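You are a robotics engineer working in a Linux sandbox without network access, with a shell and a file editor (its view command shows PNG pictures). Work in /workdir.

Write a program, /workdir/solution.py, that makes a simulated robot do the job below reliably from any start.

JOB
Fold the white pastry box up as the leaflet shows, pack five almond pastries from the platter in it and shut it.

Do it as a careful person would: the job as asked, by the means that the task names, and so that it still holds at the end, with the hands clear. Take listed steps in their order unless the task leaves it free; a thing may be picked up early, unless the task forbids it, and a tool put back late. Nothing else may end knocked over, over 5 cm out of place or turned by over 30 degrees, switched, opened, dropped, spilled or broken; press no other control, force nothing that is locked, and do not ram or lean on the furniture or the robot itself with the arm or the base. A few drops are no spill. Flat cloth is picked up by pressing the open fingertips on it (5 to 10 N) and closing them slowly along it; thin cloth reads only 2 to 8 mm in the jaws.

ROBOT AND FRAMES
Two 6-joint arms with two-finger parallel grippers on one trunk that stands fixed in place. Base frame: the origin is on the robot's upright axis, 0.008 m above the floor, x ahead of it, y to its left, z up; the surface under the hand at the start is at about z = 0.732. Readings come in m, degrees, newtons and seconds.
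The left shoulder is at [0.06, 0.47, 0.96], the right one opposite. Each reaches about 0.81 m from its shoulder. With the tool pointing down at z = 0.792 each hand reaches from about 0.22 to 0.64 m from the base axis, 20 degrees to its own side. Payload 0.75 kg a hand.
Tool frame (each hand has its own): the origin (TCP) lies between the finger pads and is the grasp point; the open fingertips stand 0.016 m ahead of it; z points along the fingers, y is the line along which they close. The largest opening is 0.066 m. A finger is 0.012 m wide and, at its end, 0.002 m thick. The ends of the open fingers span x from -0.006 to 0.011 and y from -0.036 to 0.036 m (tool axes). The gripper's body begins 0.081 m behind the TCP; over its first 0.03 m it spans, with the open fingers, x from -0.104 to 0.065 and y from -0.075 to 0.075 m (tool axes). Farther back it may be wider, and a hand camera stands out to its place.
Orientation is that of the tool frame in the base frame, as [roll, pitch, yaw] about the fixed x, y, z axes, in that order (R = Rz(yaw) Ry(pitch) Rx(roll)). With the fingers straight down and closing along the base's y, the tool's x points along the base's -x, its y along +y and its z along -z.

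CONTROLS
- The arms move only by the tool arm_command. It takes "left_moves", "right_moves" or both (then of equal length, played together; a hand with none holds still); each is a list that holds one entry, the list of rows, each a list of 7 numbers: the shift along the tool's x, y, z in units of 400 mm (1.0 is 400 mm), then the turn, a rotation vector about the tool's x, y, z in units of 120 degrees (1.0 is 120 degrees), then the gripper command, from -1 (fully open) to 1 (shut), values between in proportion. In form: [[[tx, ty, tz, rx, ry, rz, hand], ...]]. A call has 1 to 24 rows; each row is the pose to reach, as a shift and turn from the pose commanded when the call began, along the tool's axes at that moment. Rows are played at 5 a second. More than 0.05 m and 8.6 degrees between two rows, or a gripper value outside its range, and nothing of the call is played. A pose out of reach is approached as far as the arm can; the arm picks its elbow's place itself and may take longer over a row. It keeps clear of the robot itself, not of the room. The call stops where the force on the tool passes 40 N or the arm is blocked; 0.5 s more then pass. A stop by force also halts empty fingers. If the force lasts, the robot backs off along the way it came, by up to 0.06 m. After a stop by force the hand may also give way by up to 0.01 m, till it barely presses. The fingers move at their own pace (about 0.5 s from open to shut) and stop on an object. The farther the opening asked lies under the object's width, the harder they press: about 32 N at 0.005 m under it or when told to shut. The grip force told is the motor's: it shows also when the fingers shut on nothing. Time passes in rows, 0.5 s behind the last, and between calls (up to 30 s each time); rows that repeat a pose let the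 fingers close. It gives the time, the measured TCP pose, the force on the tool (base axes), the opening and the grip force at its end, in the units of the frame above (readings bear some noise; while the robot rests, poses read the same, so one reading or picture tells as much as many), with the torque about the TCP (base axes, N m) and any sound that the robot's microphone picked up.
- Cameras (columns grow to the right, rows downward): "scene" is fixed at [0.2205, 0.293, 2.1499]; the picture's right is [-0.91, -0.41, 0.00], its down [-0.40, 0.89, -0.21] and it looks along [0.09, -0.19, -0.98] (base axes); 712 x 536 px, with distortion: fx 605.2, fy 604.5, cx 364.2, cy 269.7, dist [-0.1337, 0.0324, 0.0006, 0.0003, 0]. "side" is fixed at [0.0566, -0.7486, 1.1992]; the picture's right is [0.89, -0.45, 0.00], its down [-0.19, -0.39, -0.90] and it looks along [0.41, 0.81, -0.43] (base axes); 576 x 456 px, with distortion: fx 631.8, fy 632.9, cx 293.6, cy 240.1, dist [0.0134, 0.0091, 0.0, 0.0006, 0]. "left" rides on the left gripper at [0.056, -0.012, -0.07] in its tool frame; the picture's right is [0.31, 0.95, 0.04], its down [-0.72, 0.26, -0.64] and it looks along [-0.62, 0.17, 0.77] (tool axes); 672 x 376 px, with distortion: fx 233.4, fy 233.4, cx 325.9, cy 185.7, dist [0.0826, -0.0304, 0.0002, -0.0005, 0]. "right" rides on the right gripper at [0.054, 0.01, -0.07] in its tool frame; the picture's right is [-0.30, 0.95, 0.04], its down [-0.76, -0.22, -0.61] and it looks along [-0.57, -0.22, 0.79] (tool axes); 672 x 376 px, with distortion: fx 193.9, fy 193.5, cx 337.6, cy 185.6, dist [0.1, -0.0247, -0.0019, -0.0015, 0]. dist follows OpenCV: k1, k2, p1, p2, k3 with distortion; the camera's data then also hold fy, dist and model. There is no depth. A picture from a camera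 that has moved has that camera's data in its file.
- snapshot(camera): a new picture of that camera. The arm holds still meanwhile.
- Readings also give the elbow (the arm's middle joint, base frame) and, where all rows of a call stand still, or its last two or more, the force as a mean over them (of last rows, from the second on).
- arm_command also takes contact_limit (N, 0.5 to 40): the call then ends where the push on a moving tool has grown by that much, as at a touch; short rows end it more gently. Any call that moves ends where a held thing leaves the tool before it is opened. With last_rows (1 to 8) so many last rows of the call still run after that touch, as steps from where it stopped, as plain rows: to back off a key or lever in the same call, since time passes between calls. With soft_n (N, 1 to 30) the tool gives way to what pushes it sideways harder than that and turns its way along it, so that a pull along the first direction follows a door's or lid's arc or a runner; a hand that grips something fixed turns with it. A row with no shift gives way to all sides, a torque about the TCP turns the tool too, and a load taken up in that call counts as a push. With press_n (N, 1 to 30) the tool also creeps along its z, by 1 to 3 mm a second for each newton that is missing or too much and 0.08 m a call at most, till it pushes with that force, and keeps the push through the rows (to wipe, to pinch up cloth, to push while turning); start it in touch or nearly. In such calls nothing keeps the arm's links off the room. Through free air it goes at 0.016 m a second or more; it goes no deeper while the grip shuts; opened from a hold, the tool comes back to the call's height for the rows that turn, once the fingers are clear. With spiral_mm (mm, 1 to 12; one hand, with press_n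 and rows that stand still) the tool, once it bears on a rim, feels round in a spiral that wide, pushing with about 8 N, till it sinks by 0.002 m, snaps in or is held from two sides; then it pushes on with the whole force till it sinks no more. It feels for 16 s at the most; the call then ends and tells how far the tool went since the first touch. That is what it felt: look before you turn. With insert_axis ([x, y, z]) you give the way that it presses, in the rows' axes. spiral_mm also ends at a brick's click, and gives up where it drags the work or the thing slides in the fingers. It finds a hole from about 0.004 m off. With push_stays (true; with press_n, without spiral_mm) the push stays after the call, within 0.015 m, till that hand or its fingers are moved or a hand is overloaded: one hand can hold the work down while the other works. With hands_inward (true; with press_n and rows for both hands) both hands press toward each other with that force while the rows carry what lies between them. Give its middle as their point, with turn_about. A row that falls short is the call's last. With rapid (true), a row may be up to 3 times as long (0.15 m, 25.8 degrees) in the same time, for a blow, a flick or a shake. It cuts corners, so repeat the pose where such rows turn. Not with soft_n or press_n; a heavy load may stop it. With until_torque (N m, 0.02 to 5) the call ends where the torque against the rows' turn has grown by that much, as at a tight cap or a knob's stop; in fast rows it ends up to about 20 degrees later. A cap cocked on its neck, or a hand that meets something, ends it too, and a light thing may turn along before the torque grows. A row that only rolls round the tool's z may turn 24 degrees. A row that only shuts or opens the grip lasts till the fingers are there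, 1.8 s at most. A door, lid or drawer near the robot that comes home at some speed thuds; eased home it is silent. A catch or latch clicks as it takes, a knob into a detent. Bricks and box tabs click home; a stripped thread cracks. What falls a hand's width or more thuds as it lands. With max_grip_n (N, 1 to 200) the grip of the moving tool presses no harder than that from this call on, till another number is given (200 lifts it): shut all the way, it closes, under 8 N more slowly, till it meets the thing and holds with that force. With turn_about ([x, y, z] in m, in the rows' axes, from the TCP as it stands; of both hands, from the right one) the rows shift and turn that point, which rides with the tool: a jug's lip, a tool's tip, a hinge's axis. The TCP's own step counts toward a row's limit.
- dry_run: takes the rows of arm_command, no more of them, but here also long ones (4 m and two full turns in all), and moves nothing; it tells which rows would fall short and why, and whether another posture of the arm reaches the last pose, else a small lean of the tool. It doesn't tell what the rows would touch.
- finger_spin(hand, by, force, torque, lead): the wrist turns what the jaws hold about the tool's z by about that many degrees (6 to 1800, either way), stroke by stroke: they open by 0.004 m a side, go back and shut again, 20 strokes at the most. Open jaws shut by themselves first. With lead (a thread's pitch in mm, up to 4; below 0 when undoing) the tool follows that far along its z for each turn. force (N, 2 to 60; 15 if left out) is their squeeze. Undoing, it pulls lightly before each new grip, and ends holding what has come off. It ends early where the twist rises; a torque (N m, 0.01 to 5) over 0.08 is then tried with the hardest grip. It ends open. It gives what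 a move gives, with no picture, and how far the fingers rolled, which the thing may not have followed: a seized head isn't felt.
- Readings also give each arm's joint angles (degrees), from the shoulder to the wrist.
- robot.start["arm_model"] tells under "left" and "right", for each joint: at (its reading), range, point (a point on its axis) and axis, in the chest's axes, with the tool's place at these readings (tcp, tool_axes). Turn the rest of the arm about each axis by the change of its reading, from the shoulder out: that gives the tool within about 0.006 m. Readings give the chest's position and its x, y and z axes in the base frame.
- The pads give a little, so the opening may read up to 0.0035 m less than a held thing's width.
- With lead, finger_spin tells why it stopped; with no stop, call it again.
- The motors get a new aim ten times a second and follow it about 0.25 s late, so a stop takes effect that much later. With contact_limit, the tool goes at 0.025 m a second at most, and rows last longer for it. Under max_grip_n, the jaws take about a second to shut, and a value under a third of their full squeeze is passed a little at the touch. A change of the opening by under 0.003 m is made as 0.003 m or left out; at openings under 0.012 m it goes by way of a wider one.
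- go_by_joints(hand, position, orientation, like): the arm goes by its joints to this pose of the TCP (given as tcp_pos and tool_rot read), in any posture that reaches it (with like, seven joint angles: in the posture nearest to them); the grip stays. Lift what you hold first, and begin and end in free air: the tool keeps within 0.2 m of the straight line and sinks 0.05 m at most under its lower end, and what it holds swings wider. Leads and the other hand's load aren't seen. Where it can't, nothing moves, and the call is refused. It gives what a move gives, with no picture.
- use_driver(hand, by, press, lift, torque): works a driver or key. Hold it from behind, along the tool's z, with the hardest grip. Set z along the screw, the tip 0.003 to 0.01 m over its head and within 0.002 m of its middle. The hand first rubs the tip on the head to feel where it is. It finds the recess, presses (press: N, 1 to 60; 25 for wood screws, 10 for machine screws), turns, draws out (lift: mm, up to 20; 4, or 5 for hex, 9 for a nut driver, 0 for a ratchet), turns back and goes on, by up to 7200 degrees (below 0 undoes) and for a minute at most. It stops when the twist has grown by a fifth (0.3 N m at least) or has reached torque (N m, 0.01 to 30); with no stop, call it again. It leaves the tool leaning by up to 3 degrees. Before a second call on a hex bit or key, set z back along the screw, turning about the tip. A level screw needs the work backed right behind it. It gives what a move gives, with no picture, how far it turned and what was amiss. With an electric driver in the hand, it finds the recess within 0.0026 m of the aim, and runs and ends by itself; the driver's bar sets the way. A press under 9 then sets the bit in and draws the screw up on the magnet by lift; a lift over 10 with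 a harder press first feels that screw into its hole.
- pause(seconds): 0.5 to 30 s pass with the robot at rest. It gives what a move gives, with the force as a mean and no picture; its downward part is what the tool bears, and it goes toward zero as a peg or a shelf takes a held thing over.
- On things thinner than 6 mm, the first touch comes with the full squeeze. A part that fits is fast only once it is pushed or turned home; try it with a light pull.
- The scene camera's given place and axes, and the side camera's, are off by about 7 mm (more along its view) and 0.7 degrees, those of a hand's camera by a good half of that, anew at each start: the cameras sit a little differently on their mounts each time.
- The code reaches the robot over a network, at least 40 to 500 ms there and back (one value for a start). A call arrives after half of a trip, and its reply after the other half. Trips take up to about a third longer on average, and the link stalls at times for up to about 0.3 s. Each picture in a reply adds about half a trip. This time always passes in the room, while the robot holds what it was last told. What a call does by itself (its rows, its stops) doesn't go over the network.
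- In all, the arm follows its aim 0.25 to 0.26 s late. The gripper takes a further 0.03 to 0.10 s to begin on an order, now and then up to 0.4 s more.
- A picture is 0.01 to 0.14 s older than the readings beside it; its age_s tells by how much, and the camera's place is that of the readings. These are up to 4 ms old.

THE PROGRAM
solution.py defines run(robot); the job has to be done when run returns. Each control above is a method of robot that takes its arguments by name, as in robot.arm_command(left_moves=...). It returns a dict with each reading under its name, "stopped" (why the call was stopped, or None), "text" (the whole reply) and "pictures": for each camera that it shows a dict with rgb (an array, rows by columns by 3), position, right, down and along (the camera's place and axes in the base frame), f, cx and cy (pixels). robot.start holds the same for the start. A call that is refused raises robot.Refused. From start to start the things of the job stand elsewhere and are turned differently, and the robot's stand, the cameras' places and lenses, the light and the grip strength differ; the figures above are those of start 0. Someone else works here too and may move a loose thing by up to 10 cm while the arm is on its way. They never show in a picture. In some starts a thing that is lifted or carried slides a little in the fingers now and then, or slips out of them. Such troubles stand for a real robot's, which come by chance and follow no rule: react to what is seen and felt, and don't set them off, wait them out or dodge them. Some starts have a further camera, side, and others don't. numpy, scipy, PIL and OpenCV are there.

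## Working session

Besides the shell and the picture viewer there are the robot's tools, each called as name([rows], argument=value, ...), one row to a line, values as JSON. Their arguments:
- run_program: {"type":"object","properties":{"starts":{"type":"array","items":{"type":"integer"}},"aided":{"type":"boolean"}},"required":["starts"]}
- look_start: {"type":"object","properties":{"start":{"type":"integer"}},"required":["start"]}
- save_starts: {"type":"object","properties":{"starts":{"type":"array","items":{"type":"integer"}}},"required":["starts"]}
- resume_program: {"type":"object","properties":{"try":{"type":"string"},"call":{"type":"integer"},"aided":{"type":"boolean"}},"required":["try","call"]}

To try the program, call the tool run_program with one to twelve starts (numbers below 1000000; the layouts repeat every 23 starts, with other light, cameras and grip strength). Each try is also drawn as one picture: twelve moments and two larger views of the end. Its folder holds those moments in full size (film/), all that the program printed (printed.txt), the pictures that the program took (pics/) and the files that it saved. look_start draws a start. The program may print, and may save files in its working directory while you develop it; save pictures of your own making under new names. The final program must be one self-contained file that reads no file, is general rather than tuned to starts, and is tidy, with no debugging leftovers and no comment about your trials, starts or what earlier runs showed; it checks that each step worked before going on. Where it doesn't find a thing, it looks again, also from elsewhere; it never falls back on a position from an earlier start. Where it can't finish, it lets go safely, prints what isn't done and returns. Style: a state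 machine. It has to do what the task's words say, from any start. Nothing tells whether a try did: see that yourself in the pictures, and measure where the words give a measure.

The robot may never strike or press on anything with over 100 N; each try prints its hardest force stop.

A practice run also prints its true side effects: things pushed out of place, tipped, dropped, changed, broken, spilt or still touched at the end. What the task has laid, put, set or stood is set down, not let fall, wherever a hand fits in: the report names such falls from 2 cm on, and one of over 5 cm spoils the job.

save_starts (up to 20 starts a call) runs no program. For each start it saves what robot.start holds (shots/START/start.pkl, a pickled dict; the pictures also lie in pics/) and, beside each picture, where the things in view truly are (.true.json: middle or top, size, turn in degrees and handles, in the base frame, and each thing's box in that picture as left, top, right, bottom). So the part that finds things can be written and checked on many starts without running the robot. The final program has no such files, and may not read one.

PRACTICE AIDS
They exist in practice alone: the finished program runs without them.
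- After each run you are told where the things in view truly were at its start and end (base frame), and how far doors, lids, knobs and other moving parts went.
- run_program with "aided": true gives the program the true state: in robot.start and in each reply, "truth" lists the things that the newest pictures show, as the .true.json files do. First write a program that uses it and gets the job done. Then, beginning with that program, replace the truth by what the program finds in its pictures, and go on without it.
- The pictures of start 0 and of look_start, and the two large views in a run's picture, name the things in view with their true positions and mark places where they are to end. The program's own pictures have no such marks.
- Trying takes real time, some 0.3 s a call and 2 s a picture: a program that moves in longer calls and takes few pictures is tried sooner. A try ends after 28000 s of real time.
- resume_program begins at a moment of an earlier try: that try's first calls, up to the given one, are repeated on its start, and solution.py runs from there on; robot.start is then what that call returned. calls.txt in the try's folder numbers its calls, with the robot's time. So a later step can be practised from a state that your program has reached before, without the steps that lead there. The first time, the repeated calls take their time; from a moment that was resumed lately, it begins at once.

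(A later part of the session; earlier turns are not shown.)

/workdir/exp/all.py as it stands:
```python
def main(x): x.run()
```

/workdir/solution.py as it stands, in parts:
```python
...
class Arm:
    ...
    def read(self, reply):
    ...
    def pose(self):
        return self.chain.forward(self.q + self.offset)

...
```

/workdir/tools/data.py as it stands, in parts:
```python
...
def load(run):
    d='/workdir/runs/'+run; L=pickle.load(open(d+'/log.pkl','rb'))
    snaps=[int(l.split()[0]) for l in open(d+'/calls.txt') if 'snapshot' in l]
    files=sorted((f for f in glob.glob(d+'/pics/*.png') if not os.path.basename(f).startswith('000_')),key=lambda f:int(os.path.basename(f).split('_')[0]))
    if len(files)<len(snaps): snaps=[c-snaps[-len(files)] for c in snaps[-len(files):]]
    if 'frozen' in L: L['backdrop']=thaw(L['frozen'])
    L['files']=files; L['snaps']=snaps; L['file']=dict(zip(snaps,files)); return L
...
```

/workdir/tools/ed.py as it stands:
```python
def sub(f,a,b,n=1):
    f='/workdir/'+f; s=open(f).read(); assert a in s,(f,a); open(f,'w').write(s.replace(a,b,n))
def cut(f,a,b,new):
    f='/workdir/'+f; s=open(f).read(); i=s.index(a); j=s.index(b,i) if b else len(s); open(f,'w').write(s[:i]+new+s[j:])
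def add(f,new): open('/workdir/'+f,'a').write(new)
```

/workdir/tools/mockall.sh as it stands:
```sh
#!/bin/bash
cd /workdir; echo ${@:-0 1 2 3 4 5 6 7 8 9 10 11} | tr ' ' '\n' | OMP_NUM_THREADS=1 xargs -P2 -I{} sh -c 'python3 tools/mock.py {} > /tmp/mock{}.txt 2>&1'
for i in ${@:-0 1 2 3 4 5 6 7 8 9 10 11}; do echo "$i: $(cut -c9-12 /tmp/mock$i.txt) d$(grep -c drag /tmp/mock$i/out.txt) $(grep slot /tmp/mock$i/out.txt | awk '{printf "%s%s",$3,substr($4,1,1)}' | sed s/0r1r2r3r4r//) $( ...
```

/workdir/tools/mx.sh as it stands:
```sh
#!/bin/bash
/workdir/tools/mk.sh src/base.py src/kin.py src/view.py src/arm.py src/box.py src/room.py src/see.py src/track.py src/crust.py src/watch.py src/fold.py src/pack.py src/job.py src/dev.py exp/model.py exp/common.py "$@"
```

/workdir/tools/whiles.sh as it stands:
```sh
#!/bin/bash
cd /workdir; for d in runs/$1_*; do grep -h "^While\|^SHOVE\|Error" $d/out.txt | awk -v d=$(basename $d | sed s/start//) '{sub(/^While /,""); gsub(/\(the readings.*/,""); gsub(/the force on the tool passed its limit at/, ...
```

```bash
cd /workdir && cat exp/wall.py; tools/mx.sh exp/all.py; time tools/mockall.sh 0 3 5 7 9 11
```

```text
def main(x):
    pack = x.on_pack_state; done = [1] * (int(abs(x.lenses["scene"].pose[0, 3]) * 1e4 + .5) % 4)
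    def shove():
        x.find_pastries()
        if sum(map(x.packed, x.pastries)) == 5 and not done:
            done.append(1); P('SHOVE'); H = x.box.crease('near side'); p = min(x.pastries, key=lambda p: apply(inv(x.box.pose), p.pose[:3, 3])[0]); a, y, _ = apply(inv(H), p.pose[:3, 3])
            fr = [straddle(H, t, 0, 0, a) for t in ((y - .022, .014), (-.042, .012), (-.047, .014))]
            path = x.approach(Task(x.left, fr, 0, 30, .05, False))
            for F in fr: path.to(F, rows=6)
            x.play(path); x.withdraw(x.left); return
        return pack()
    x.on_pack_state = shove
    x.run()
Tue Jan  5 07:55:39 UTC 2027
0: 515  d14  
3: 461  d6  
5: 473  d4  
7: 460  d6  
9: 464  d7  
11: 703  d8 0r1r2r3r 19 ! the platter's rim is not between the fingers;1 NOT DONE;19 move_platter;
real	3m39.585s
user	6m21.009s
sys	0m0.592s
```

```bash
cd /workdir && python3 - <<'EOF'
import pickle
exec(open('tools/ed.py').read())
eye=pickle.load(open('runs/074_start71/log.pkl','rb'))['eye']
sub('exp/wall.py','(int(abs(x.lenses["scene"].pose[0, 3]) * 1e4 + .5) % 4)','bool(np.abs(x.lenses["scene"].pose[:3, 3] - %s).max() > 2e-4)'%eye.round(4).tolist())
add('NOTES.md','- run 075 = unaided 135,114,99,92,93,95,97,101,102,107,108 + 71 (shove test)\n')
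EOF
head -2 exp/wall.py; tools/mx.sh exp/wall.py; rm -rf /tmp/src_075; cp -r src /tmp/src_075; python3 -c "import ast;ast.parse(open('solution.py').read())"
```

```text
def main(x):
    pack = x.on_pack_state; done = [1] * bool(np.abs(x.lenses["scene"].pose[:3, 3] - [0.6195, 0.4017, 1.7909]).max() > 2e-4)
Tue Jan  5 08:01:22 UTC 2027
```

run_program(starts=[135,114,99,92,93,95,97,101,102,107,108,71])

```text
start 135: the program ran to its end; ended at 1715 s after 784 calls; force stops 0; side effects: pillow broken; picture: runs/075_start135/film.png
truly, at the start (base frame, m): white pastry box middle [0.322, 0.291, 0.751], turned -157.0 degrees; almond pastry middle [0.56, -0.183, 0.766], turned -86.0 degrees; white pastry box inside top [0.323, 0.289, 0.753], turned -157.0 degrees; almond pastry middle [0.676, -0.175, 0.766], turned -102.0 degrees; almond pastry middle [0.485, -0.204, 0.766], turned -91.0 degrees; almond pastry middle [0.61, -0.199, 0.766], turned 93.0 degrees; almond pastry middle [0.422, -0.214, 0.766], turned -78.0 degrees; white pastry box back wall middle [0.367, 0.184, 0.751], turned to -0.0 degrees (shut 90.0, open 0.0); white pastry box lid middle [0.41, 0.081, 0.751], turned to 0.0 degrees (shut 90.0, open 0.0); white pastry box right back ear middle [0.242, 0.131, 0.751], turned to 0.0 degrees (shut 90.0, open 0.0); white pastry box right lid wing middle [0.295, 0.029, 0.751], turned to 0.0 degrees (shut 90.0, open 0.0); white pastry box right side middle [0.197, 0.238, 0.751], turned to 0.0 degrees (shut 90.0, open 0.0); white pastry box lid flap middle [0.452, -0.017, 0.751], turned to 0.0 degrees (shut 90.0, open 0.0); white pastry box left lid wing middle [0.528, 0.128, 0.751], turned to 0.0 degrees (shut 90.0, open 0.0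); white pastry box left back ear middle [0.492, 0.237, 0.751], turned to 0.0 degrees (shut 90.0, open 0.0); white pastry box left side middle [0.447, 0.344, 0.751], turned to 0.0 degrees (shut 90.0, open 0.0)
truly, at the end (base frame, m): white pastry box middle [0.353, 0.075, 0.751], turned 5.0 degrees; almond pastry middle [0.345, 0.134, 0.765], turned -177.0 degrees; white pastry box inside top [0.353, 0.077, 0.753], turned 5.0 degrees; almond pastry middle [0.417, 0.065, 0.765], turned 95.0 degrees; almond pastry middle [0.375, 0.062, 0.765], turned -85.0 degrees; almond pastry middle [0.331, 0.059, 0.765], turned -86.0 degrees; almond pastry middle [0.288, 0.053, 0.765], turned -86.0 degrees
truly, parts that move: white pastry box back wall turns from 90 (shut) to 0 (open) degrees: -0 at the start, -3.9 to 90.5 on the way, 87.5 at the end; white pastry box lid turns from 90 (shut) to 0 (open) degrees: 0 at the start, -2.1 to 94 on the way, 94 at the end; white pastry box right back ear turns from 90 (shut) to 0 (open) degrees: 0 at the start, -74.1 to 152.5 on the way, 90 at the end; white pastry box right lid wing turns from 90 (shut) to 0 (open) degrees: 0 at the start, 0 to 158.6 on the way, 88.1 at the end; white pastry box right side turns from 90 (shut) to 0 (open) degrees: 0 at the start, 0 to 160.9 on the way, 90.2 at the end; white pastry box lid flap turns from 90 (shut) to 0 (open) degrees: 0 at the start, 0 to 111.3 on the way, 85.7 at the end; white pastry box left lid wing turns from 90 (shut) to 0 (open) degrees: 0 at the start, 0 to 157.8 on the way, 92.5 at the end; white pastry box left back ear turns from 90 (shut) to 0 (open) degrees: 0 at the start, -72.7 to 151.1 on the way, 89.5 at the end

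start 114: the program ran to its end; ended at 1519 s after 716 calls; force stops 0; side effects: none; picture: runs/075_start114/film.png
truly, at the start (base frame, m): white pastry box middle [0.423, 0.257, 0.745], turned 0.0 degrees; almond pastry middle [0.478, -0.097, 0.761], turned -77.0 degrees; white pastry box inside top [0.423, 0.259, 0.747], turned 0.0 degrees; almond pastry middle [0.405, -0.11, 0.761], turned -40.0 degrees; almond pastry middle [0.604, -0.071, 0.761], turned -92.0 degrees; almond pastry middle [0.537, -0.07, 0.761], turned -76.0 degrees; almond pastry middle [0.332, -0.133, 0.761], turned 109.0 degrees; white pastry box left front ear middle [0.287, 0.14, 0.745], turned to -0.0 degrees (shut 90.0, open 0.0); platter middle [0.478, -0.1, 0.749], turned 105.0 degrees; white pastry box front wall middle [0.423, 0.141, 0.745], turned to -0.0 degrees (shut 90.0, open 0.0); white pastry box left side middle [0.287, 0.258, 0.745], turned to 0.0 degrees (shut 90.0, open 0.0); white pastry box wall top middle [0.423, 0.113, 0.745], turned to -0.0 degrees (shut 90.0, open 0.0); white pastry box inner wall middle [0.423, 0.086, 0.745], turned to -0.0 degrees (shut 90.0, open 0.0); white pastry box left back ear middle [0.288, 0.373, 0.745], turned to 0.0 degrees (shut 90.0, open 0.0); white pastry box right front ear middle [0.559, 0.139, 0.745], turned to -0.0 degrees (shut 90.0, open 0.0); white pastry box back wall middle [0.424, 0.373, 0.745], turned to -0.0 degrees (shut 90.0, open 0.0)
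truly, at the end (base frame, m): white pastry box middle [0.364, 0.083, 0.745], turned 8.0 degrees; almond pastry middle [0.359, 0.144, 0.76], turned -170.0 degrees; white pastry box inside top [0.363, 0.084, 0.747], turned 8.0 degrees; almond pastry middle [0.432, 0.074, 0.76], turned -82.0 degrees; almond pastry middle [0.388, 0.068, 0.76], turned -82.0 degrees; almond pastry middle [0.345, 0.058, 0.76], turned -82.0 degrees; almond pastry middle [0.3, 0.053, 0.76], turned 99.0 degrees
truly, parts that move: white pastry box left front ear turns from 90 (shut) to 0 (open) degrees: -0 at the start, -72.4 to 151.4 on the way, 89.6 at the end; white pastry box front wall turns from 90 (shut) to 0 (open) degrees: -0 at the start, -1 to 90.6 on the way, 89.4 at the end; white pastry box left side turns from 90 (shut) to 0 (open) degrees: 0 at the start, 0 to 160.5 on the way, 90.7 at the end; white pastry box wall top turns from 90 (shut) to 0 (open) degrees: -0 at the start, -0.1 to 104.9 on the way, 91.5 at the end; white pastry box inner wall turns from 90 (shut) to 0 (open) degrees: -0 at the start, -0 to 108.9 on the way, 87.7 at the end; white pastry box left back ear turns from 90 (shut) to 0 (open) degrees: 0 at the start, -72.8 to 151.3 on the way, 89.5 at the end; white pastry box right front ear turns from 90 (shut) to 0 (open) degrees: -0 at the start, -65.4 to 148.9 on the way, 89.6 at the end; white pastry box back wall turns from 90 (shut) to 0 (open) degrees: -0 at the start, -8 to 90.5 on the way, 87.5 at the end

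start 99: the program ran to its end; ended at 1666 s after 728 calls; force stops 0; side effects: none; picture: runs/075_start99/film.png
truly, at the start (base frame, m): white pastry box middle [0.444, 0.232, 0.741], turned 12.0 degrees; almond pastry middle [0.62, -0.166, 0.755], turned -108.0 degrees; white pastry box inside top [0.444, 0.234, 0.742], turned 12.0 degrees; almond pastry middle [0.498, -0.151, 0.755], turned -117.0 degrees; almond pastry middle [0.568, -0.132, 0.755], turned 87.0 degrees; almond pastry middle [0.445, -0.142, 0.755], turned 66.0 degrees; almond pastry middle [0.679, -0.165, 0.755], turned 59.0 degrees; white pastry box left side middle [0.311, 0.203, 0.741], turned to 0.0 degrees (shut 90.0, open 0.0); white pastry box left front ear middle [0.336, 0.088, 0.741], turned to -0.0 degrees (shut 90.0, open 0.0); white pastry box front wall middle [0.469, 0.118, 0.741], turned to -0.0 degrees (shut 90.0, open 0.0); white pastry box wall top middle [0.475, 0.091, 0.741], turned to -0.0 degrees (shut 90.0, open 0.0); white pastry box left back ear middle [0.287, 0.316, 0.741], turned to 0.0 degrees (shut 90.0, open 0.0); white pastry box inner wall middle [0.481, 0.064, 0.741], turned to -0.0 degrees (shut 90.0, open 0.0); white pastry box back wall middle [0.42, 0.346, 0.741], turned to -0.0 degrees (shut 90.0, open 0.0); white pastry box right side middle [0.578, 0.261, 0.741], turned to 0.0 degrees (shut 90.0, open 0.0); white pastry box right front ear middle [0.602, 0.146, 0.741], turned to -0.0 degrees (shut 90.0, open 0.0)
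truly, at the end (base frame, m): white pastry box middle [0.394, 0.11, 0.741], turned 11.0 degrees; almond pastry middle [0.38, 0.17, 0.754], turned 11.0 degrees; white pastry box inside top [0.394, 0.112, 0.742], turned 11.0 degrees; almond pastry middle [0.469, 0.103, 0.754], turned -79.0 degrees; almond pastry middle [0.421, 0.094, 0.754], turned 101.0 degrees; almond pastry middle [0.374, 0.088, 0.754], turned -78.0 degrees; almond pastry middle [0.332, 0.081, 0.754], turned 101.0 degrees
truly, parts that move: white pastry box left side turns from 90 (shut) to 0 (open) degrees: 0 at the start, -0.1 to 159.8 on the way, 90.1 at the end; white pastry box left front ear turns from 90 (shut) to 0 (open) degrees: -0 at the start, -70.2 to 152.2 on the way, 89.6 at the end; white pastry box front wall turns from 90 (shut) to 0 (open) degrees: -0 at the start, -1.9 to 90.5 on the way, 89.4 at the end; white pastry box wall top turns from 90 (shut) to 0 (open) degrees: -0 at the start, -0.1 to 100.8 on the way, 91.9 at the end; white pastry box left back ear turns from 90 (shut) to 0 (open) degrees: 0 at the start, -70.6 to 154.7 on the way, 89.4 at the end; white pastry box inner wall turns from 90 (shut) to 0 (open) degrees: -0 at the start, -0 to 110.8 on the way, 87.2 at the end; white pastry box back wall turns from 90 (shut) to 0 (open) degrees: -0 at the start, -2.6 to 90.5 on the way, 87.6 at the end; white pastry box right side turns from 90 (shut) to 0 (open) degrees: 0 at the start, 0 to 160.5 on the way, 90.4 at the end

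start 92: the program ran to its end; ended at 1756 s after 802 calls; force stops 0; side effects: none; picture: runs/075_start92/film.png
truly, at the start (base frame, m): white pastry box middle [0.383, 0.141, 0.733], turned 4.0 degrees; almond pastry middle [0.38, -0.292, 0.748], turned 89.0 degrees; white pastry box inside top [0.383, 0.143, 0.735], turned 4.0 degrees; almond pastry middle [0.617, -0.201, 0.748], turned -63.0 degrees; almond pastry middle [0.546, -0.241, 0.748], turned -82.0 degrees; almond pastry middle [0.492, -0.282, 0.748], turned -80.0 degrees; almond pastry middle [0.43, -0.302, 0.748], turned -100.0 degrees; platter middle [0.496, -0.267, 0.736], turned 110.0 degrees; white pastry box front wall middle [0.391, 0.025, 0.733], turned to -0.0 degrees (shut 90.0, open 0.0); white pastry box wall top middle [0.392, -0.003, 0.733], turned to -0.0 degrees (shut 90.0, open 0.0); white pastry box left side middle [0.247, 0.132, 0.733], turned to 0.0 degrees (shut 90.0, open 0.0); white pastry box left front ear middle [0.255, 0.015, 0.733], turned to -0.0 degrees (shut 90.0, open 0.0); white pastry box inner wall middle [0.394, -0.03, 0.733], turned to -0.0 degrees (shut 90.0, open 0.0); white pastry box back wall middle [0.375, 0.257, 0.733], turned to -0.0 degrees (shut 90.0, open 0.0); white pastry box right side middle [0.519, 0.15, 0.733], turned to 0.0 degrees (shut 90.0, open 0.0); white pastry box left back ear middle [0.24, 0.248, 0.733], turned to 0.0 degrees (shut 90.0, open 0.0)
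truly, at the end (base frame, m): white pastry box middle [0.368, 0.059, 0.733], turned 1.0 degrees; almond pastry middle [0.369, 0.122, 0.747], turned 0.0 degrees; white pastry box inside top [0.368, 0.061, 0.735], turned 1.0 degrees; almond pastry middle [0.435, 0.044, 0.747], turned -90.0 degrees; almond pastry middle [0.389, 0.041, 0.747], turned -90.0 degrees; almond pastry middle [0.346, 0.041, 0.747], turned -89.0 degrees; almond pastry middle [0.301, 0.041, 0.747], turned 90.0 degrees
truly, parts that move: white pastry box front wall turns from 90 (shut) to 0 (open) degrees: -0 at the start, -0.6 to 90.6 on the way, 89.4 at the end; white pastry box wall top turns from 90 (shut) to 0 (open) degrees: -0 at the start, -0.1 to 103.4 on the way, 92.8 at the end; white pastry box left side turns from 90 (shut) to 0 (open) degrees: 0 at the start, 0 to 160.6 on the way, 90.1 at the end; white pastry box left front ear turns from 90 (shut) to 0 (open) degrees: -0 at the start, -72.6 to 146.7 on the way, 89.6 at the end; white pastry box inner wall turns from 90 (shut) to 0 (open) degrees: -0 at the start, -0 to 112 on the way, 86.4 at the end; white pastry box back wall turns from 90 (shut) to 0 (open) degrees: -0 at the start, -2.9 to 90.5 on the way, 87.5 at the end; white pastry box right side turns from 90 (shut) to 0 (open) degrees: 0 at the start, -0.1 to 161.3 on the way, 90.2 at the end; white pastry box left back ear turns from 90 (shut) to 0 (open) degrees: 0 at the start, -73 to 151.3 on the way, 89.4 at the end

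start 93: the program ran to its end; ended at 1588 s after 723 calls; force stops 0; side effects: none; picture: runs/075_start93/film.png
truly, at the start (base frame, m): white pastry box middle [0.389, 0.234, 0.751], turned 9.0 degrees; almond pastry middle [0.504, -0.157, 0.766], turned 141.0 degrees; white pastry box inside top [0.389, 0.235, 0.752], turned 9.0 degrees; almond pastry middle [0.466, -0.205, 0.766], turned -28.0 degrees; almond pastry middle [0.434, -0.263, 0.766], turned -18.0 degrees; almond pastry middle [0.56, -0.036, 0.766], turned 153.0 degrees; almond pastry middle [0.527, -0.095, 0.766], turned 141.0 degrees; white pastry box left front ear middle [0.273, 0.096, 0.751], turned to -0.0 degrees (shut 90.0, open 0.0); white pastry box front wall middle [0.407, 0.119, 0.751], turned to -0.0 degrees (shut 90.0, open 0.0); white pastry box left side middle [0.255, 0.212, 0.751], turned to 0.0 degrees (shut 90.0, open 0.0); white pastry box wall top middle [0.412, 0.091, 0.751], turned to -0.0 degrees (shut 90.0, open 0.0); white pastry box inner wall middle [0.416, 0.064, 0.751], turned to -0.0 degrees (shut 90.0, open 0.0); platter middle [0.493, -0.161, 0.755], turned -34.0 degrees; white pastry box left back ear middle [0.237, 0.327, 0.751], turned to 0.0 degrees (shut 90.0, open 0.0); white pastry box back wall middle [0.371, 0.348, 0.751], turned to -0.0 degrees (shut 90.0, open 0.0); white pastry box right front ear middle [0.542, 0.139, 0.751], turned to -0.0 degrees (shut 90.0, open 0.0)
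truly, at the end (base frame, m): white pastry box middle [0.357, 0.084, 0.751], turned 8.0 degrees; almond pastry middle [0.349, 0.142, 0.765], turned -171.0 degrees; white pastry box inside top [0.357, 0.086, 0.752], turned 8.0 degrees; almond pastry middle [0.425, 0.076, 0.765], turned 99.0 degrees; almond pastry middle [0.38, 0.065, 0.765], turned 98.0 degrees; almond pastry middle [0.339, 0.061, 0.765], turned -83.0 degrees; almond pastry middle [0.297, 0.054, 0.765], turned -82.0 degrees
truly, parts that move: white pastry box left front ear turns from 90 (shut) to 0 (open) degrees: -0 at the start, -68.6 to 150.6 on the way, 89.6 at the end; white pastry box front wall turns from 90 (shut) to 0 (open) degrees: -0 at the start, -1.2 to 90.6 on the way, 89.4 at the end; white pastry box left side turns from 90 (shut) to 0 (open) degrees: 0 at the start, 0 to 159.3 on the way, 90 at the end; white pastry box wall top turns from 90 (shut) to 0 (open) degrees: -0 at the start, -0.1 to 107.1 on the way, 90.9 at the end; white pastry box inner wall turns from 90 (shut) to 0 (open) degrees: -0 at the start, -0 to 109.7 on the way, 88.3 at the end; white pastry box left back ear turns from 90 (shut) to 0 (open) degrees: 0 at the start, -69 to 151.3 on the way, 89.4 at the end; white pastry box back wall turns from 90 (shut) to 0 (open) degrees: -0 at the start, -3 to 90.5 on the way, 87.5 at the end; white pastry box right front ear turns from 90 (shut) to 0 (open) degrees: -0 at the start, -73.1 to 144.2 on the way, 89.6 at the end

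start 95: the program ran to its end; ended at 1775 s after 744 calls; force stops 0; side effects: none; picture: runs/075_start95/film.png
truly, at the start (base frame, m): white pastry box middle [0.468, 0.231, 0.737], turned 21.0 degrees; almond pastry middle [0.402, -0.125, 0.752], turned -94.0 degrees; white pastry box inside top [0.468, 0.232, 0.738], turned 21.0 degrees; almond pastry middle [0.475, -0.137, 0.752], turned -106.0 degrees; almond pastry middle [0.592, -0.171, 0.752], turned 74.0 degrees; almond pastry middle [0.346, -0.122, 0.752], turned -92.0 degrees; almond pastry middle [0.527, -0.162, 0.752], turned -97.0 degrees; platter middle [0.467, -0.145, 0.74], turned 84.0 degrees; white pastry box left side middle [0.342, 0.181, 0.737], turned to 0.0 degrees (shut 90.0, open 0.0); white pastry box left front ear middle [0.384, 0.072, 0.737], turned to -0.0 degrees (shut 90.0, open 0.0); white pastry box inner wall middle [0.531, 0.071, 0.737], turned to 0.0 degrees (shut 90.0, open 0.0); white pastry box left back ear middle [0.3, 0.289, 0.737], turned to 0.0 degrees (shut 90.0, open 0.0); white pastry box front wall middle [0.511, 0.122, 0.737], turned to 0.0 degrees (shut 90.0, open 0.0); white pastry box wall top middle [0.521, 0.097, 0.737], turned to 0.0 degrees (shut 90.0, open 0.0); white pastry box back wall middle [0.426, 0.339, 0.737], turned to -0.0 degrees (shut 90.0, open 0.0); white pastry box left lid wing middle [0.267, 0.4, 0.737], turned to 0.0 degrees (shut 90.0, open 0.0)
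truly, at the end (base frame, m): white pastry box middle [0.386, 0.073, 0.737], turned 5.0 degrees; almond pastry middle [0.379, 0.135, 0.75], turned 5.0 degrees; white pastry box inside top [0.386, 0.075, 0.738], turned 5.0 degrees; almond pastry middle [0.455, 0.06, 0.75], turned -85.0 degrees; almond pastry middle [0.408, 0.056, 0.75], turned -84.0 degrees; almond pastry middle [0.366, 0.045, 0.75], turned 94.0 degrees; almond pastry middle [0.318, 0.059, 0.75], turned -86.0 degrees
truly, parts that move: white pastry box left side turns from 90 (shut) to 0 (open) degrees: 0 at the start, 0 to 160.9 on the way, 89.7 at the end; white pastry box left front ear turns from 90 (shut) to 0 (open) degrees: -0 at the start, -73.8 to 150.3 on the way, 89.6 at the end; white pastry box inner wall turns from 90 (shut) to 0 (open) degrees: 0 at the start, 0 to 110.2 on the way, 89.2 at the end; white pastry box left back ear turns from 90 (shut) to 0 (open) degrees: 0 at the start, -74.2 to 153.9 on the way, 89.4 at the end; white pastry box front wall turns from 90 (shut) to 0 (open) degrees: 0 at the start, -0.5 to 90.5 on the way, 89.4 at the end; white pastry box wall top turns from 90 (shut) to 0 (open) degrees: 0 at the start, -0.1 to 101.5 on the way, 90 at the end; white pastry box back wall turns from 90 (shut) to 0 (open) degrees: -0 at the start, -2 to 90.5 on the way, 87.5 at the end; white pastry box left lid wing turns from 90 (shut) to 0 (open) degrees: 0 at the start, 0 to 160.3 on the way, 93.5 at the end

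start 97: the program ran to its end; ended at 1577 s after 746 calls; force stops 2, the hardest at 40 N; side effects: none; picture: runs/075_start97/film.png
truly, at the start (base frame, m): white pastry box middle [0.445, 0.221, 0.751], turned -2.0 degrees; almond pastry middle [0.448, -0.207, 0.766], turned 11.0 degrees; white pastry box inside top [0.445, 0.223, 0.752], turned -2.0 degrees; almond pastry middle [0.435, -0.314, 0.766], turned -165.0 degrees; almond pastry middle [0.426, -0.142, 0.766], turned -3.0 degrees; almond pastry middle [0.435, -0.075, 0.766], turned 173.0 degrees; almond pastry middle [0.454, -0.255, 0.766], turned -166.0 degrees; white pastry box left front ear middle [0.305, 0.108, 0.751], turned to -0.0 degrees (shut 90.0, open 0.0); white pastry box left side middle [0.309, 0.225, 0.751], turned to 0.0 degrees (shut 90.0, open 0.0); white pastry box front wall middle [0.441, 0.105, 0.751], turned to -0.0 degrees (shut 90.0, open 0.0); white pastry box wall top middle [0.44, 0.077, 0.751], turned to -0.0 degrees (shut 90.0, open 0.0); white pastry box inner wall middle [0.439, 0.05, 0.751], turned to -0.0 degrees (shut 90.0, open 0.0); platter middle [0.445, -0.207, 0.755], turned 4.0 degrees; white pastry box left back ear middle [0.313, 0.341, 0.751], turned to 0.0 degrees (shut 90.0, open 0.0); white pastry box back wall middle [0.449, 0.337, 0.751], turned to -0.0 degrees (shut 90.0, open 0.0); white pastry box right front ear middle [0.577, 0.099, 0.751], turned to -0.0 degrees (shut 90.0, open 0.0)
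truly, at the end (base frame, m): white pastry box middle [0.354, 0.075, 0.751], turned 1.0 degrees; almond pastry middle [0.35, 0.134, 0.765], turned 2.0 degrees; white pastry box inside top [0.354, 0.076, 0.752], turned 1.0 degrees; almond pastry middle [0.419, 0.057, 0.765], turned -89.0 degrees; almond pastry middle [0.375, 0.055, 0.765], turned -89.0 degrees; almond pastry middle [0.33, 0.057, 0.765], turned -89.0 degrees; almond pastry middle [0.286, 0.057, 0.765], turned -89.0 degrees
truly, parts that move: white pastry box left front ear turns from 90 (shut) to 0 (open) degrees: -0 at the start, -71.9 to 152.7 on the way, 89.6 at the end; white pastry box left side turns from 90 (shut) to 0 (open) degrees: 0 at the start, -0.1 to 160.3 on the way, 90 at the end; white pastry box front wall turns from 90 (shut) to 0 (open) degrees: -0 at the start, -0.6 to 90.6 on the way, 89.5 at the end; white pastry box wall top turns from 90 (shut) to 0 (open) degrees: -0 at the start, -0.1 to 102.8 on the way, 80.8 at the end; white pastry box inner wall turns from 90 (shut) to 0 (open) degrees: -0 at the start, -0 to 109.7 on the way, 98.3 at the end; white pastry box left back ear turns from 90 (shut) to 0 (open) degrees: 0 at the start, -72.3 to 152.5 on the way, 89.4 at the end; white pastry box back wall turns from 90 (shut) to 0 (open) degrees: -0 at the start, -3.3 to 90.5 on the way, 87.5 at the end; white pastry box right front ear turns from 90 (shut) to 0 (open) degrees: -0 at the start, -72 to 141.2 on the way, 89.6 at the end

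start 101: the program ran to its end; ended at 1883 s after 771 calls; force stops 1, the hardest at 40 N; side effects: none; picture: runs/075_start101/film.png
truly, at the start (base frame, m): white pastry box middle [0.339, 0.092, 0.748], turned 8.0 degrees; almond pastry middle [0.554, -0.187, 0.763], turned -58.0 degrees; white pastry box inside top [0.338, 0.094, 0.75], turned 8.0 degrees; almond pastry middle [0.47, -0.284, 0.763], turned 137.0 degrees; almond pastry middle [0.516, -0.244, 0.763], turned -59.0 degrees; almond pastry middle [0.334, -0.388, 0.763], turned -51.0 degrees; almond pastry middle [0.392, -0.343, 0.763], turned -65.0 degrees; platter middle [0.451, -0.29, 0.752], turned -49.0 degrees; white pastry box front wall middle [0.355, -0.023, 0.748], turned to -0.0 degrees (shut 90.0, open 0.0); white pastry box left front ear middle [0.221, -0.043, 0.748], turned to -0.0 degrees (shut 90.0, open 0.0); white pastry box wall top middle [0.359, -0.05, 0.748], turned to -0.0 degrees (shut 90.0, open 0.0); white pastry box left side middle [0.204, 0.073, 0.748], turned to 0.0 degrees (shut 90.0, open 0.0); white pastry box inner wall middle [0.363, -0.077, 0.748], turned to -0.0 degrees (shut 90.0, open 0.0); white pastry box back wall middle [0.322, 0.207, 0.748], turned to -0.0 degrees (shut 90.0, open 0.0); white pastry box left back ear middle [0.188, 0.188, 0.748], turned to 0.0 degrees (shut 90.0, open 0.0); white pastry box right front ear middle [0.49, -0.005, 0.748], turned to -0.0 degrees (shut 90.0, open 0.0)
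truly, at the end (base frame, m): white pastry box middle [0.378, 0.048, 0.748], turned -4.0 degrees; almond pastry middle [0.378, 0.105, 0.762], turned -3.0 degrees; white pastry box inside top [0.378, 0.049, 0.75], turned -4.0 degrees; almond pastry middle [0.442, 0.024, 0.762], turned -94.0 degrees; almond pastry middle [0.397, 0.027, 0.762], turned 86.0 degrees; almond pastry middle [0.355, 0.027, 0.762], turned -94.0 degrees; almond pastry middle [0.311, 0.032, 0.762], turned -94.0 degrees
truly, parts that move: white pastry box front wall turns from 90 (shut) to 0 (open) degrees: -0 at the start, -0.9 to 90.5 on the way, 89.4 at the end; white pastry box left front ear turns from 90 (shut) to 0 (open) degrees: -0 at the start, -73.8 to 150.9 on the way, 89.6 at the end; white pastry box wall top turns from 90 (shut) to 0 (open) degrees: -0 at the start, -0.1 to 103.4 on the way, 92.5 at the end; white pastry box left side turns from 90 (shut) to 0 (open) degrees: 0 at the start, -0.1 to 160.9 on the way, 90.3 at the end; white pastry box inner wall turns from 90 (shut) to 0 (open) degrees: -0 at the start, -0 to 109 on the way, 86.7 at the end; white pastry box back wall turns from 90 (shut) to 0 (open) degrees: -0 at the start, -2.9 to 90.5 on the way, 87.5 at the end; white pastry box left back ear turns from 90 (shut) to 0 (open) degrees: 0 at the start, -74.2 to 154.9 on the way, 89.4 at the end; white pastry box right front ear turns from 90 (shut) to 0 (open) degrees: -0 at the start, -74.5 to 144 on the way, 89.6 at the end

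start 102: the program ran to its end; ended at 1587 s after 713 calls; force stops 0; side effects: none; picture: runs/075_start102/film.png
truly, at the start (base frame, m): white pastry box middle [0.438, 0.106, 0.743], turned 5.0 degrees; almond pastry middle [0.422, -0.235, 0.758], turned -106.0 degrees; white pastry box inside top [0.438, 0.108, 0.744], turned 5.0 degrees; almond pastry middle [0.36, -0.23, 0.758], turned 83.0 degrees; almond pastry middle [0.463, -0.273, 0.758], turned 67.0 degrees; almond pastry middle [0.596, -0.279, 0.758], turned 76.0 degrees; almond pastry middle [0.545, -0.268, 0.758], turned 74.0 degrees; white pastry box left front ear middle [0.314, -0.023, 0.743], turned to -0.0 degrees (shut 90.0, open 0.0); white pastry box left side middle [0.302, 0.094, 0.743], turned to 0.0 degrees (shut 90.0, open 0.0); platter middle [0.477, -0.264, 0.747], turned -106.0 degrees; white pastry box front wall middle [0.449, -0.009, 0.743], turned to -0.0 degrees (shut 90.0, open 0.0); white pastry box wall top middle [0.451, -0.037, 0.743], turned to -0.0 degrees (shut 90.0, open 0.0); white pastry box left back ear middle [0.292, 0.209, 0.743], turned to 0.0 degrees (shut 90.0, open 0.0); white pastry box inner wall middle [0.454, -0.064, 0.743], turned to -0.0 degrees (shut 90.0, open 0.0); white pastry box back wall middle [0.427, 0.222, 0.743], turned to -0.0 degrees (shut 90.0, open 0.0); white pastry box right front ear middle [0.584, 0.002, 0.743], turned to -0.0 degrees (shut 90.0, open 0.0)
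truly, at the end (base frame, m): white pastry box middle [0.403, 0.047, 0.743], turned 3.0 degrees; almond pastry middle [0.401, 0.11, 0.757], turned 4.0 degrees; white pastry box inside top [0.403, 0.049, 0.744], turned 3.0 degrees; almond pastry middle [0.467, 0.036, 0.757], turned 92.0 degrees; almond pastry middle [0.424, 0.028, 0.757], turned -87.0 degrees; almond pastry middle [0.381, 0.03, 0.757], turned -87.0 degrees; almond pastry middle [0.336, 0.025, 0.757], turned 92.0 degrees
truly, parts that move: white pastry box left front ear turns from 90 (shut) to 0 (open) degrees: -0 at the start, -71.4 to 151.8 on the way, 89.6 at the end; white pastry box left side turns from 90 (shut) to 0 (open) degrees: 0 at the start, 0 to 160.2 on the way, 90.5 at the end; white pastry box front wall turns from 90 (shut) to 0 (open) degrees: -0 at the start, -0.8 to 90.6 on the way, 89.4 at the end; white pastry box wall top turns from 90 (shut) to 0 (open) degrees: -0 at the start, -0.1 to 103.6 on the way, 91.4 at the end; white pastry box left back ear turns from 90 (shut) to 0 (open) degrees: 0 at the start, -71.8 to 153 on the way, 89.5 at the end; white pastry box inner wall turns from 90 (shut) to 0 (open) degrees: -0 at the start, -0 to 110.4 on the way, 87.8 at the end; white pastry box back wall turns from 90 (shut) to 0 (open) degrees: -0 at the start, -2.4 to 90.5 on the way, 87.5 at the end; white pastry box right front ear turns from 90 (shut) to 0 (open) degrees: -0 at the start, -70.9 to 144.2 on the way, 89.6 at the end

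start 107: the program ran to its end; ended at 1722 s after 789 calls; force stops 0; side effects: none; picture: runs/075_start107/film.png
truly, at the start (base frame, m): white pastry box middle [0.456, 0.142, 0.741], turned -11.0 degrees; almond pastry middle [0.567, -0.183, 0.755], turned 116.0 degrees; white pastry box inside top [0.456, 0.144, 0.742], turned -11.0 degrees; almond pastry middle [0.441, -0.192, 0.755], turned -89.0 degrees; almond pastry middle [0.499, -0.201, 0.755], turned 101.0 degrees; almond pastry middle [0.387, -0.221, 0.755], turned 89.0 degrees; almond pastry middle [0.329, -0.232, 0.755], turned 100.0 degrees; platter middle [0.444, -0.201, 0.744], turned -78.0 degrees; white pastry box left front ear middle [0.299, 0.053, 0.741], turned to -0.0 degrees (shut 90.0, open 0.0); white pastry box left side middle [0.322, 0.168, 0.741], turned to 0.0 degrees (shut 90.0, open 0.0); white pastry box front wall middle [0.433, 0.028, 0.741], turned to -0.0 degrees (shut 90.0, open 0.0); white pastry box wall top middle [0.428, 0.0, 0.741], turned to -0.0 degrees (shut 90.0, open 0.0); white pastry box inner wall middle [0.422, -0.026, 0.741], turned to -0.0 degrees (shut 90.0, open 0.0); white pastry box left back ear middle [0.345, 0.282, 0.741], turned to 0.0 degrees (shut 90.0, open 0.0); white pastry box back wall middle [0.478, 0.256, 0.741], turned to -0.0 degrees (shut 90.0, open 0.0); white pastry box right front ear middle [0.566, 0.0, 0.741], turned to -0.0 degrees (shut 90.0, open 0.0)
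truly, at the end (base frame, m): white pastry box middle [0.366, 0.08, 0.741], turned 8.0 degrees; almond pastry middle [0.362, 0.141, 0.754], turned -171.0 degrees; white pastry box inside top [0.366, 0.082, 0.742], turned 8.0 degrees; almond pastry middle [0.436, 0.07, 0.754], turned 98.0 degrees; almond pastry middle [0.391, 0.063, 0.754], turned -82.0 degrees; almond pastry middle [0.348, 0.059, 0.754], turned 97.0 degrees; almond pastry middle [0.303, 0.049, 0.754], turned 97.0 degrees
truly, parts that move: white pastry box left front ear turns from 90 (shut) to 0 (open) degrees: -0 at the start, -72.9 to 150.6 on the way, 89.6 at the end; white pastry box left side turns from 90 (shut) to 0 (open) degrees: 0 at the start, -0.2 to 160.6 on the way, 90.3 at the end; white pastry box front wall turns from 90 (shut) to 0 (open) degrees: -0 at the start, -0.7 to 90.6 on the way, 89.4 at the end; white pastry box wall top turns from 90 (shut) to 0 (open) degrees: -0 at the start, -0.1 to 103.9 on the way, 91.9 at the end; white pastry box inner wall turns from 90 (shut) to 0 (open) degrees: -0 at the start, -0 to 109.2 on the way, 87.3 at the end; white pastry box left back ear turns from 90 (shut) to 0 (open) degrees: 0 at the start, -73.2 to 151 on the way, 89.4 at the end; white pastry box back wall turns from 90 (shut) to 0 (open) degrees: -0 at the start, -4 to 90.5 on the way, 87.5 at the end; white pastry box right front ear turns from 90 (shut) to 0 (open) degrees: -0 at the start, -75.3 to 146.1 on the way, 89.6 at the end

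start 108: the program ran to its end; ended at 1579 s after 743 calls; force stops 0; side effects: none; picture: runs/075_start108/film.png
truly, at the start (base frame, m): white pastry box middle [0.352, 0.102, 0.744], turned 18.0 degrees; almond pastry middle [0.62, -0.256, 0.759], turned 110.0 degrees; white pastry box inside top [0.352, 0.104, 0.746], turned 18.0 degrees; almond pastry middle [0.478, -0.279, 0.759], turned -75.0 degrees; almond pastry middle [0.533, -0.27, 0.759], turned -81.0 degrees; almond pastry middle [0.345, -0.296, 0.759], turned -101.0 degrees; almond pastry middle [0.424, -0.28, 0.759], turned 101.0 degrees; white pastry box front wall middle [0.388, -0.009, 0.744], turned to -0.0 degrees (shut 90.0, open 0.0); white pastry box wall top middle [0.397, -0.035, 0.744], turned to -0.0 degrees (shut 90.0, open 0.0); platter middle [0.477, -0.267, 0.748], turned -81.0 degrees; white pastry box inner wall middle [0.405, -0.061, 0.744], turned to -0.0 degrees (shut 90.0, open 0.0); white pastry box left front ear middle [0.259, -0.052, 0.744], turned to -0.0 degrees (shut 90.0, open 0.0); white pastry box left side middle [0.223, 0.06, 0.744], turned to 0.0 degrees (shut 90.0, open 0.0); white pastry box right front ear middle [0.518, 0.032, 0.744], turned to -0.0 degrees (shut 90.0, open 0.0); white pastry box right side middle [0.482, 0.144, 0.744], turned to 0.0 degrees (shut 90.0, open 0.0); white pastry box back wall middle [0.316, 0.212, 0.744], turned to -0.0 degrees (shut 90.0, open 0.0)
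truly, at the end (base frame, m): white pastry box middle [0.368, 0.062, 0.744], turned 3.0 degrees; almond pastry middle [0.363, 0.125, 0.758], turned -178.0 degrees; white pastry box inside top [0.368, 0.064, 0.746], turned 3.0 degrees; almond pastry middle [0.436, 0.049, 0.758], turned -87.0 degrees; almond pastry middle [0.392, 0.043, 0.758], turned -88.0 degrees; almond pastry middle [0.348, 0.04, 0.758], turned 93.0 degrees; almond pastry middle [0.302, 0.042, 0.758], turned -88.0 degrees
truly, parts that move: white pastry box front wall turns from 90 (shut) to 0 (open) degrees: -0 at the start, -0.8 to 90.6 on the way, 89.4 at the end; white pastry box wall top turns from 90 (shut) to 0 (open) degrees: -0 at the start, -0.1 to 102.4 on the way, 91.9 at the end; white pastry box inner wall turns from 90 (shut) to 0 (open) degrees: -0 at the start, -0 to 110.9 on the way, 87.3 at the end; white pastry box left front ear turns from 90 (shut) to 0 (open) degrees: -0 at the start, -70.8 to 149.1 on the way, 89.6 at the end; white pastry box left side turns from 90 (shut) to 0 (open) degrees: 0 at the start, 0 to 160 on the way, 90 at the end; white pastry box right front ear turns from 90 (shut) to 0 (open) degrees: -0 at the start, -70.3 to 147.7 on the way, 89.6 at the end; white pastry box right side turns from 90 (shut) to 0 (open) degrees: 0 at the start, 0 to 160 on the way, 89.6 at the end; white pastry box back wall turns from 90 (shut) to 0 (open) degrees: -0 at the start, -1.8 to 90.5 on the way, 87.5 at the end

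start 71: the program ran to its end; ended at 1661 s after 761 calls; force stops 0; side effects: none; picture: runs/075_start71/film.png
truly, at the start (base frame, m): white pastry box middle [0.411, 0.199, 0.741], turned 0.0 degrees; almond pastry middle [0.442, -0.242, 0.756], turned -24.0 degrees; white pastry box inside top [0.411, 0.201, 0.743], turned 0.0 degrees; almond pastry middle [0.414, -0.311, 0.756], turned 137.0 degrees; almond pastry middle [0.486, -0.195, 0.756], turned -28.0 degrees; almond pastry middle [0.548, -0.108, 0.756], turned -23.0 degrees; almond pastry middle [0.532, -0.158, 0.756], turned 157.0 degrees; platter middle [0.49, -0.202, 0.745], turned 145.0 degrees; white pastry box left front ear middle [0.274, 0.083, 0.741], turned to -0.0 degrees (shut 90.0, open 0.0); white pastry box front wall middle [0.41, 0.083, 0.741], turned to -0.0 degrees (shut 90.0, open 0.0); white pastry box wall top middle [0.41, 0.055, 0.741], turned to -0.0 degrees (shut 90.0, open 0.0); white pastry box inner wall middle [0.41, 0.028, 0.741], turned to -0.0 degrees (shut 90.0, open 0.0); white pastry box left side middle [0.275, 0.201, 0.741], turned to 0.0 degrees (shut 90.0, open 0.0); white pastry box right front ear middle [0.546, 0.081, 0.741], turned to -0.0 degrees (shut 90.0, open 0.0); white pastry box left back ear middle [0.276, 0.316, 0.741], turned to 0.0 degrees (shut 90.0, open 0.0); white pastry box back wall middle [0.412, 0.316, 0.741], turned to -0.0 degrees (shut 90.0, open 0.0)
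truly, at the end (base frame, m): white pastry box middle [0.379, 0.063, 0.741], turned 4.0 degrees; almond pastry middle [0.379, 0.126, 0.754], turned 4.0 degrees; white pastry box inside top [0.378, 0.065, 0.743], turned 4.0 degrees; almond pastry middle [0.446, 0.055, 0.754], turned -86.0 degrees; almond pastry middle [0.4, 0.045, 0.754], turned -87.0 degrees; almond pastry middle [0.357, 0.038, 0.754], turned -87.0 degrees; almond pastry middle [0.305, 0.035, 0.754], turned 94.0 degrees
truly, parts that move: white pastry box left front ear turns from 90 (shut) to 0 (open) degrees: -0 at the start, -68.9 to 149.3 on the way, 89.6 at the end; white pastry box front wall turns from 90 (shut) to 0 (open) degrees: -0 at the start, -0.6 to 90.5 on the way, 89.4 at the end; white pastry box wall top turns from 90 (shut) to 0 (open) degrees: -0 at the start, -0.1 to 104.6 on the way, 91.2 at the end; white pastry box inner wall turns from 90 (shut) to 0 (open) degrees: -0 at the start, -0 to 110.5 on the way, 88 at the end; white pastry box left side turns from 90 (shut) to 0 (open) degrees: 0 at the start, -0.2 to 159.3 on the way, 90.1 at the end; white pastry box right front ear turns from 90 (shut) to 0 (open) degrees: -0 at the start, -71.6 to 142.5 on the way, 89.6 at the end; white pastry box left back ear turns from 90 (shut) to 0 (open) degrees: 0 at the start, -69.3 to 150.7 on the way, 89.4 at the end; white pastry box back wall turns from 90 (shut) to 0 (open) degrees: -0 at the start, -1.9 to 90.5 on the way, 87.5 at the end
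```

```bash
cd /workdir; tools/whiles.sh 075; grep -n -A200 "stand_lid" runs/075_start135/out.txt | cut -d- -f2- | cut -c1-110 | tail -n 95
```

```text
  1 075_101 locking the inner wall: (left hand): F 40 N 
  1 075_71 SHOVE
  1 075_71 packing the pastries: the pastry is not between the fingers
  1 075_97 locking the inner wall: (left hand): F 40 N 
  1 075_97 locking the inner wall: (right hand): F 40 N 
139:526 t1178 >> stand_lid
535 up l1,41,189 e1,2,1 F-8,8,1 g40/0  
546 see m0.024 B354,82 4 back=40 lid=11
551 pastries 1 116,-290 307,-273 190,-273 51,-297 240,-293
552 pastries 1 117,-290 307,-273 190,-273 52,-297 240,-293
557 slot 1 right gap 0.051 tilt [-26. -26.]  
557 t1264 >> move_pastry
557 hover 1 117,-290 304,-276 190,-273 52,-297 240,-293
560 at r306,-276,16 e1,1,2 F-18,-9,5 g50/0  
561 grip r308,-276,12 e3,1,2 F-13,-6,6 g28/3  
563 carried r67,-21,86 e0,-1,-2 F-8,-14,0 g28/3  
565 down r69,-18,12 e2,2,2 F-3,-5,5 g28/4  
575 see m0.022 B353,82 4
581 pastries 1 118,-290 70,-20 192,-273 54,-297 243,-293
582 pastries 1 118,-290 70,-20 192,-273 54,-297 243,-293
587 slot 0 left gap 0.046 tilt [0. 0.]  
587 t1321 >> move_pastry
587 hover 1 118,-290 69,-20 192,-273 54,-297 243,-293
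590 at l66,-16,3 e-1,3,-3 F-6,6,4 g46/0  
591 grip l69,-18,4 e0,2,-2 F-13,13,2 g28/2  
593 carried l1,58,84 e1,0,-4 F9,-10,-4 g28/4  
595 down l0,58,4 e0,0,-2 F1,-2,4 g28/4  
604 see m0.018 B355,80 4
610 pastries 1 113,-290 -4,60 187,-273 49,-296 238,-293
611 pastries 1 113,-290 -4,60 187,-273 49,-296 238,-293
616 slot 1 right gap 0.049 tilt [-10. -10.]  
616 t1376 >> move_pastry
616 hover 1 113,-290 -4,60 187,-273 49,-296 234,-302
619 at r237,-301,10 e1,1,1 F-14,-4,4 g50/0  
620 grip r236,-301,6 e1,0,-1 F5,1,0 g28/4  
622 carried r66,-20,84 e-2,0,-4 F-12,-19,-1 g29/4  
624 down r64,-20,7 e-3,0,0 F1,3,5 g29/4  
633 see m0.020 B356,80 4
638 pastries 1 114,-290 -4,60 188,-273 49,-296 64,-15
639 pastries 1 114,-290 -4,60 188,-273 49,-296 64,-15
While packing the pastries: the pastry is not where it was
651 see m0.020 B356,80 4
656 pastries 1 114,-290 -4,60 49,-296 64,-15 248,-269
657 pastries 1 114,-290 -4,60 49,-296 64,-15 248,-269
662 slot 2 right gap 0.051 tilt [-10. -10.]  
662 t1464 >> move_pastry
662 hover 1 114,-290 -4,60 49,-296 64,-15 244,-276
665 at r247,-276,8 e1,0,-1 F-14,-5,4 g51/0  
666 grip r250,-275,9 e4,1,1 F-5,-2,2 g25/5  
668 carried r22,-20,85 e-1,0,-3 F-9,-16,-1 g25/5  
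670 down r21,-19,9 e-3,1,2 F2,3,6 g25/4  
680 see m0.020 B355,80 4
686 pastries 1 114,-290 -3,60 50,-296 63,-15 22,-14
687 pastries 1 114,-290 -3,60 49,-296 63,-15 22,-14
692 slot 3 right gap 0.051 tilt [0. 0.]  
692 t1519 >> move_pastry
692 hover 1 111,-296 -3,60 49,-296 63,-15 22,-14
695 at r110,-296,5 e0,0,-1 F1,2,4 g50/0  
696 grip r109,-297,3 e-2,-1,-3 F0,0,2 g28/3  
698 carried r-22,-20,84 e0,0,-4 F-10,-20,-1 g28/3  
700 down r-24,-20,3 e-2,0,-2 F2,4,4 g28/3  
709 see m0.021 B355,80 4
714 pastries 1 -22,-13 -3,60 50,-296 64,-15 21,-14
715 pastries 1 -22,-13 -3,60 50,-296 64,-15 21,-14
720 slot 4 right gap 0.051 tilt [0. 0.]  
720 t1572 >> move_pastry
720 hover 1 -22,-13 -3,60 49,-300 64,-15 21,-14
723 at r48,-301,6 e-1,-1,0 F2,2,5 g51/0  
724 grip r48,-301,4 e-1,-1,-2 F0,0,3 g25/7  
726 carried r-66,-21,85 e0,-1,-3 F-9,-21,-1 g25/6  
728 down r-67,-20,4 e-1,0,-2 F4,10,7 g25/6  
738 see m0.027 B355,80 4
743 pastries 1 -24,-13 -3,60 -67,-16 63,-15 20,-14
744 pastries 1 -24,-13 -3,60 -67,-16 63,-15 20,-14
744 t1614 >> shut_lid
752 half l-44,38,88 e1,1,2 F-6,7,6 g40/0 r-45,-99,35 e0,-1,-2 F-6,-6,5 g40/0  
756 taken l-44,38,86 e1,0,0 F-7,7,2 g40/0 r-46,-66,108 e-1,0,-3 F8,15,0 g45/0  
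757 backed l-45,100,35 e0,2,0 F-6,5,4 g40/0 r-46,-66,108 e-1,-1,-3 F9,15,1 g45/0  
758 tuck 66 62 r-46,-67,101 e-1,-2,-7 F9,16,-1 g42/0  
759 tuck 68 80 r-46,-64,95 e-1,-1,-5 F7,9,-1 g40/1  
760 tuck 70 95 r-46,-62,89 e-1,1,-5 F8,8,-2 g34/2  
761 tuck 73 102 r-46,-61,81 e-1,2,-4 F8,5,-2 g32/2  
762 tuck 76 102 r-47,-62,76 e-2,3,0 F2,-2,5 g32/1  
763 tuck 79 100 r-47,-64,69 e-2,2,1 F2,-1,5 g32/1  
764 off r-46,-87,65 e-1,-1,-1 F-7,-11,2 g50/1  
765 down l-44,97,35 e1,-1,0 F-3,1,4 g40/0 r-46,-89,52 e-1,-2,-4 F1,2,6 g50/0  
766 down l-44,97,35 e1,-1,0 F-3,3,5 g40/0 r-46,-89,42 e-1,-1,-3 F0,3,4 g50/0  
769 left off  
779 see m0.020 B354,76 5 back=86 lid=95 flap=88
```

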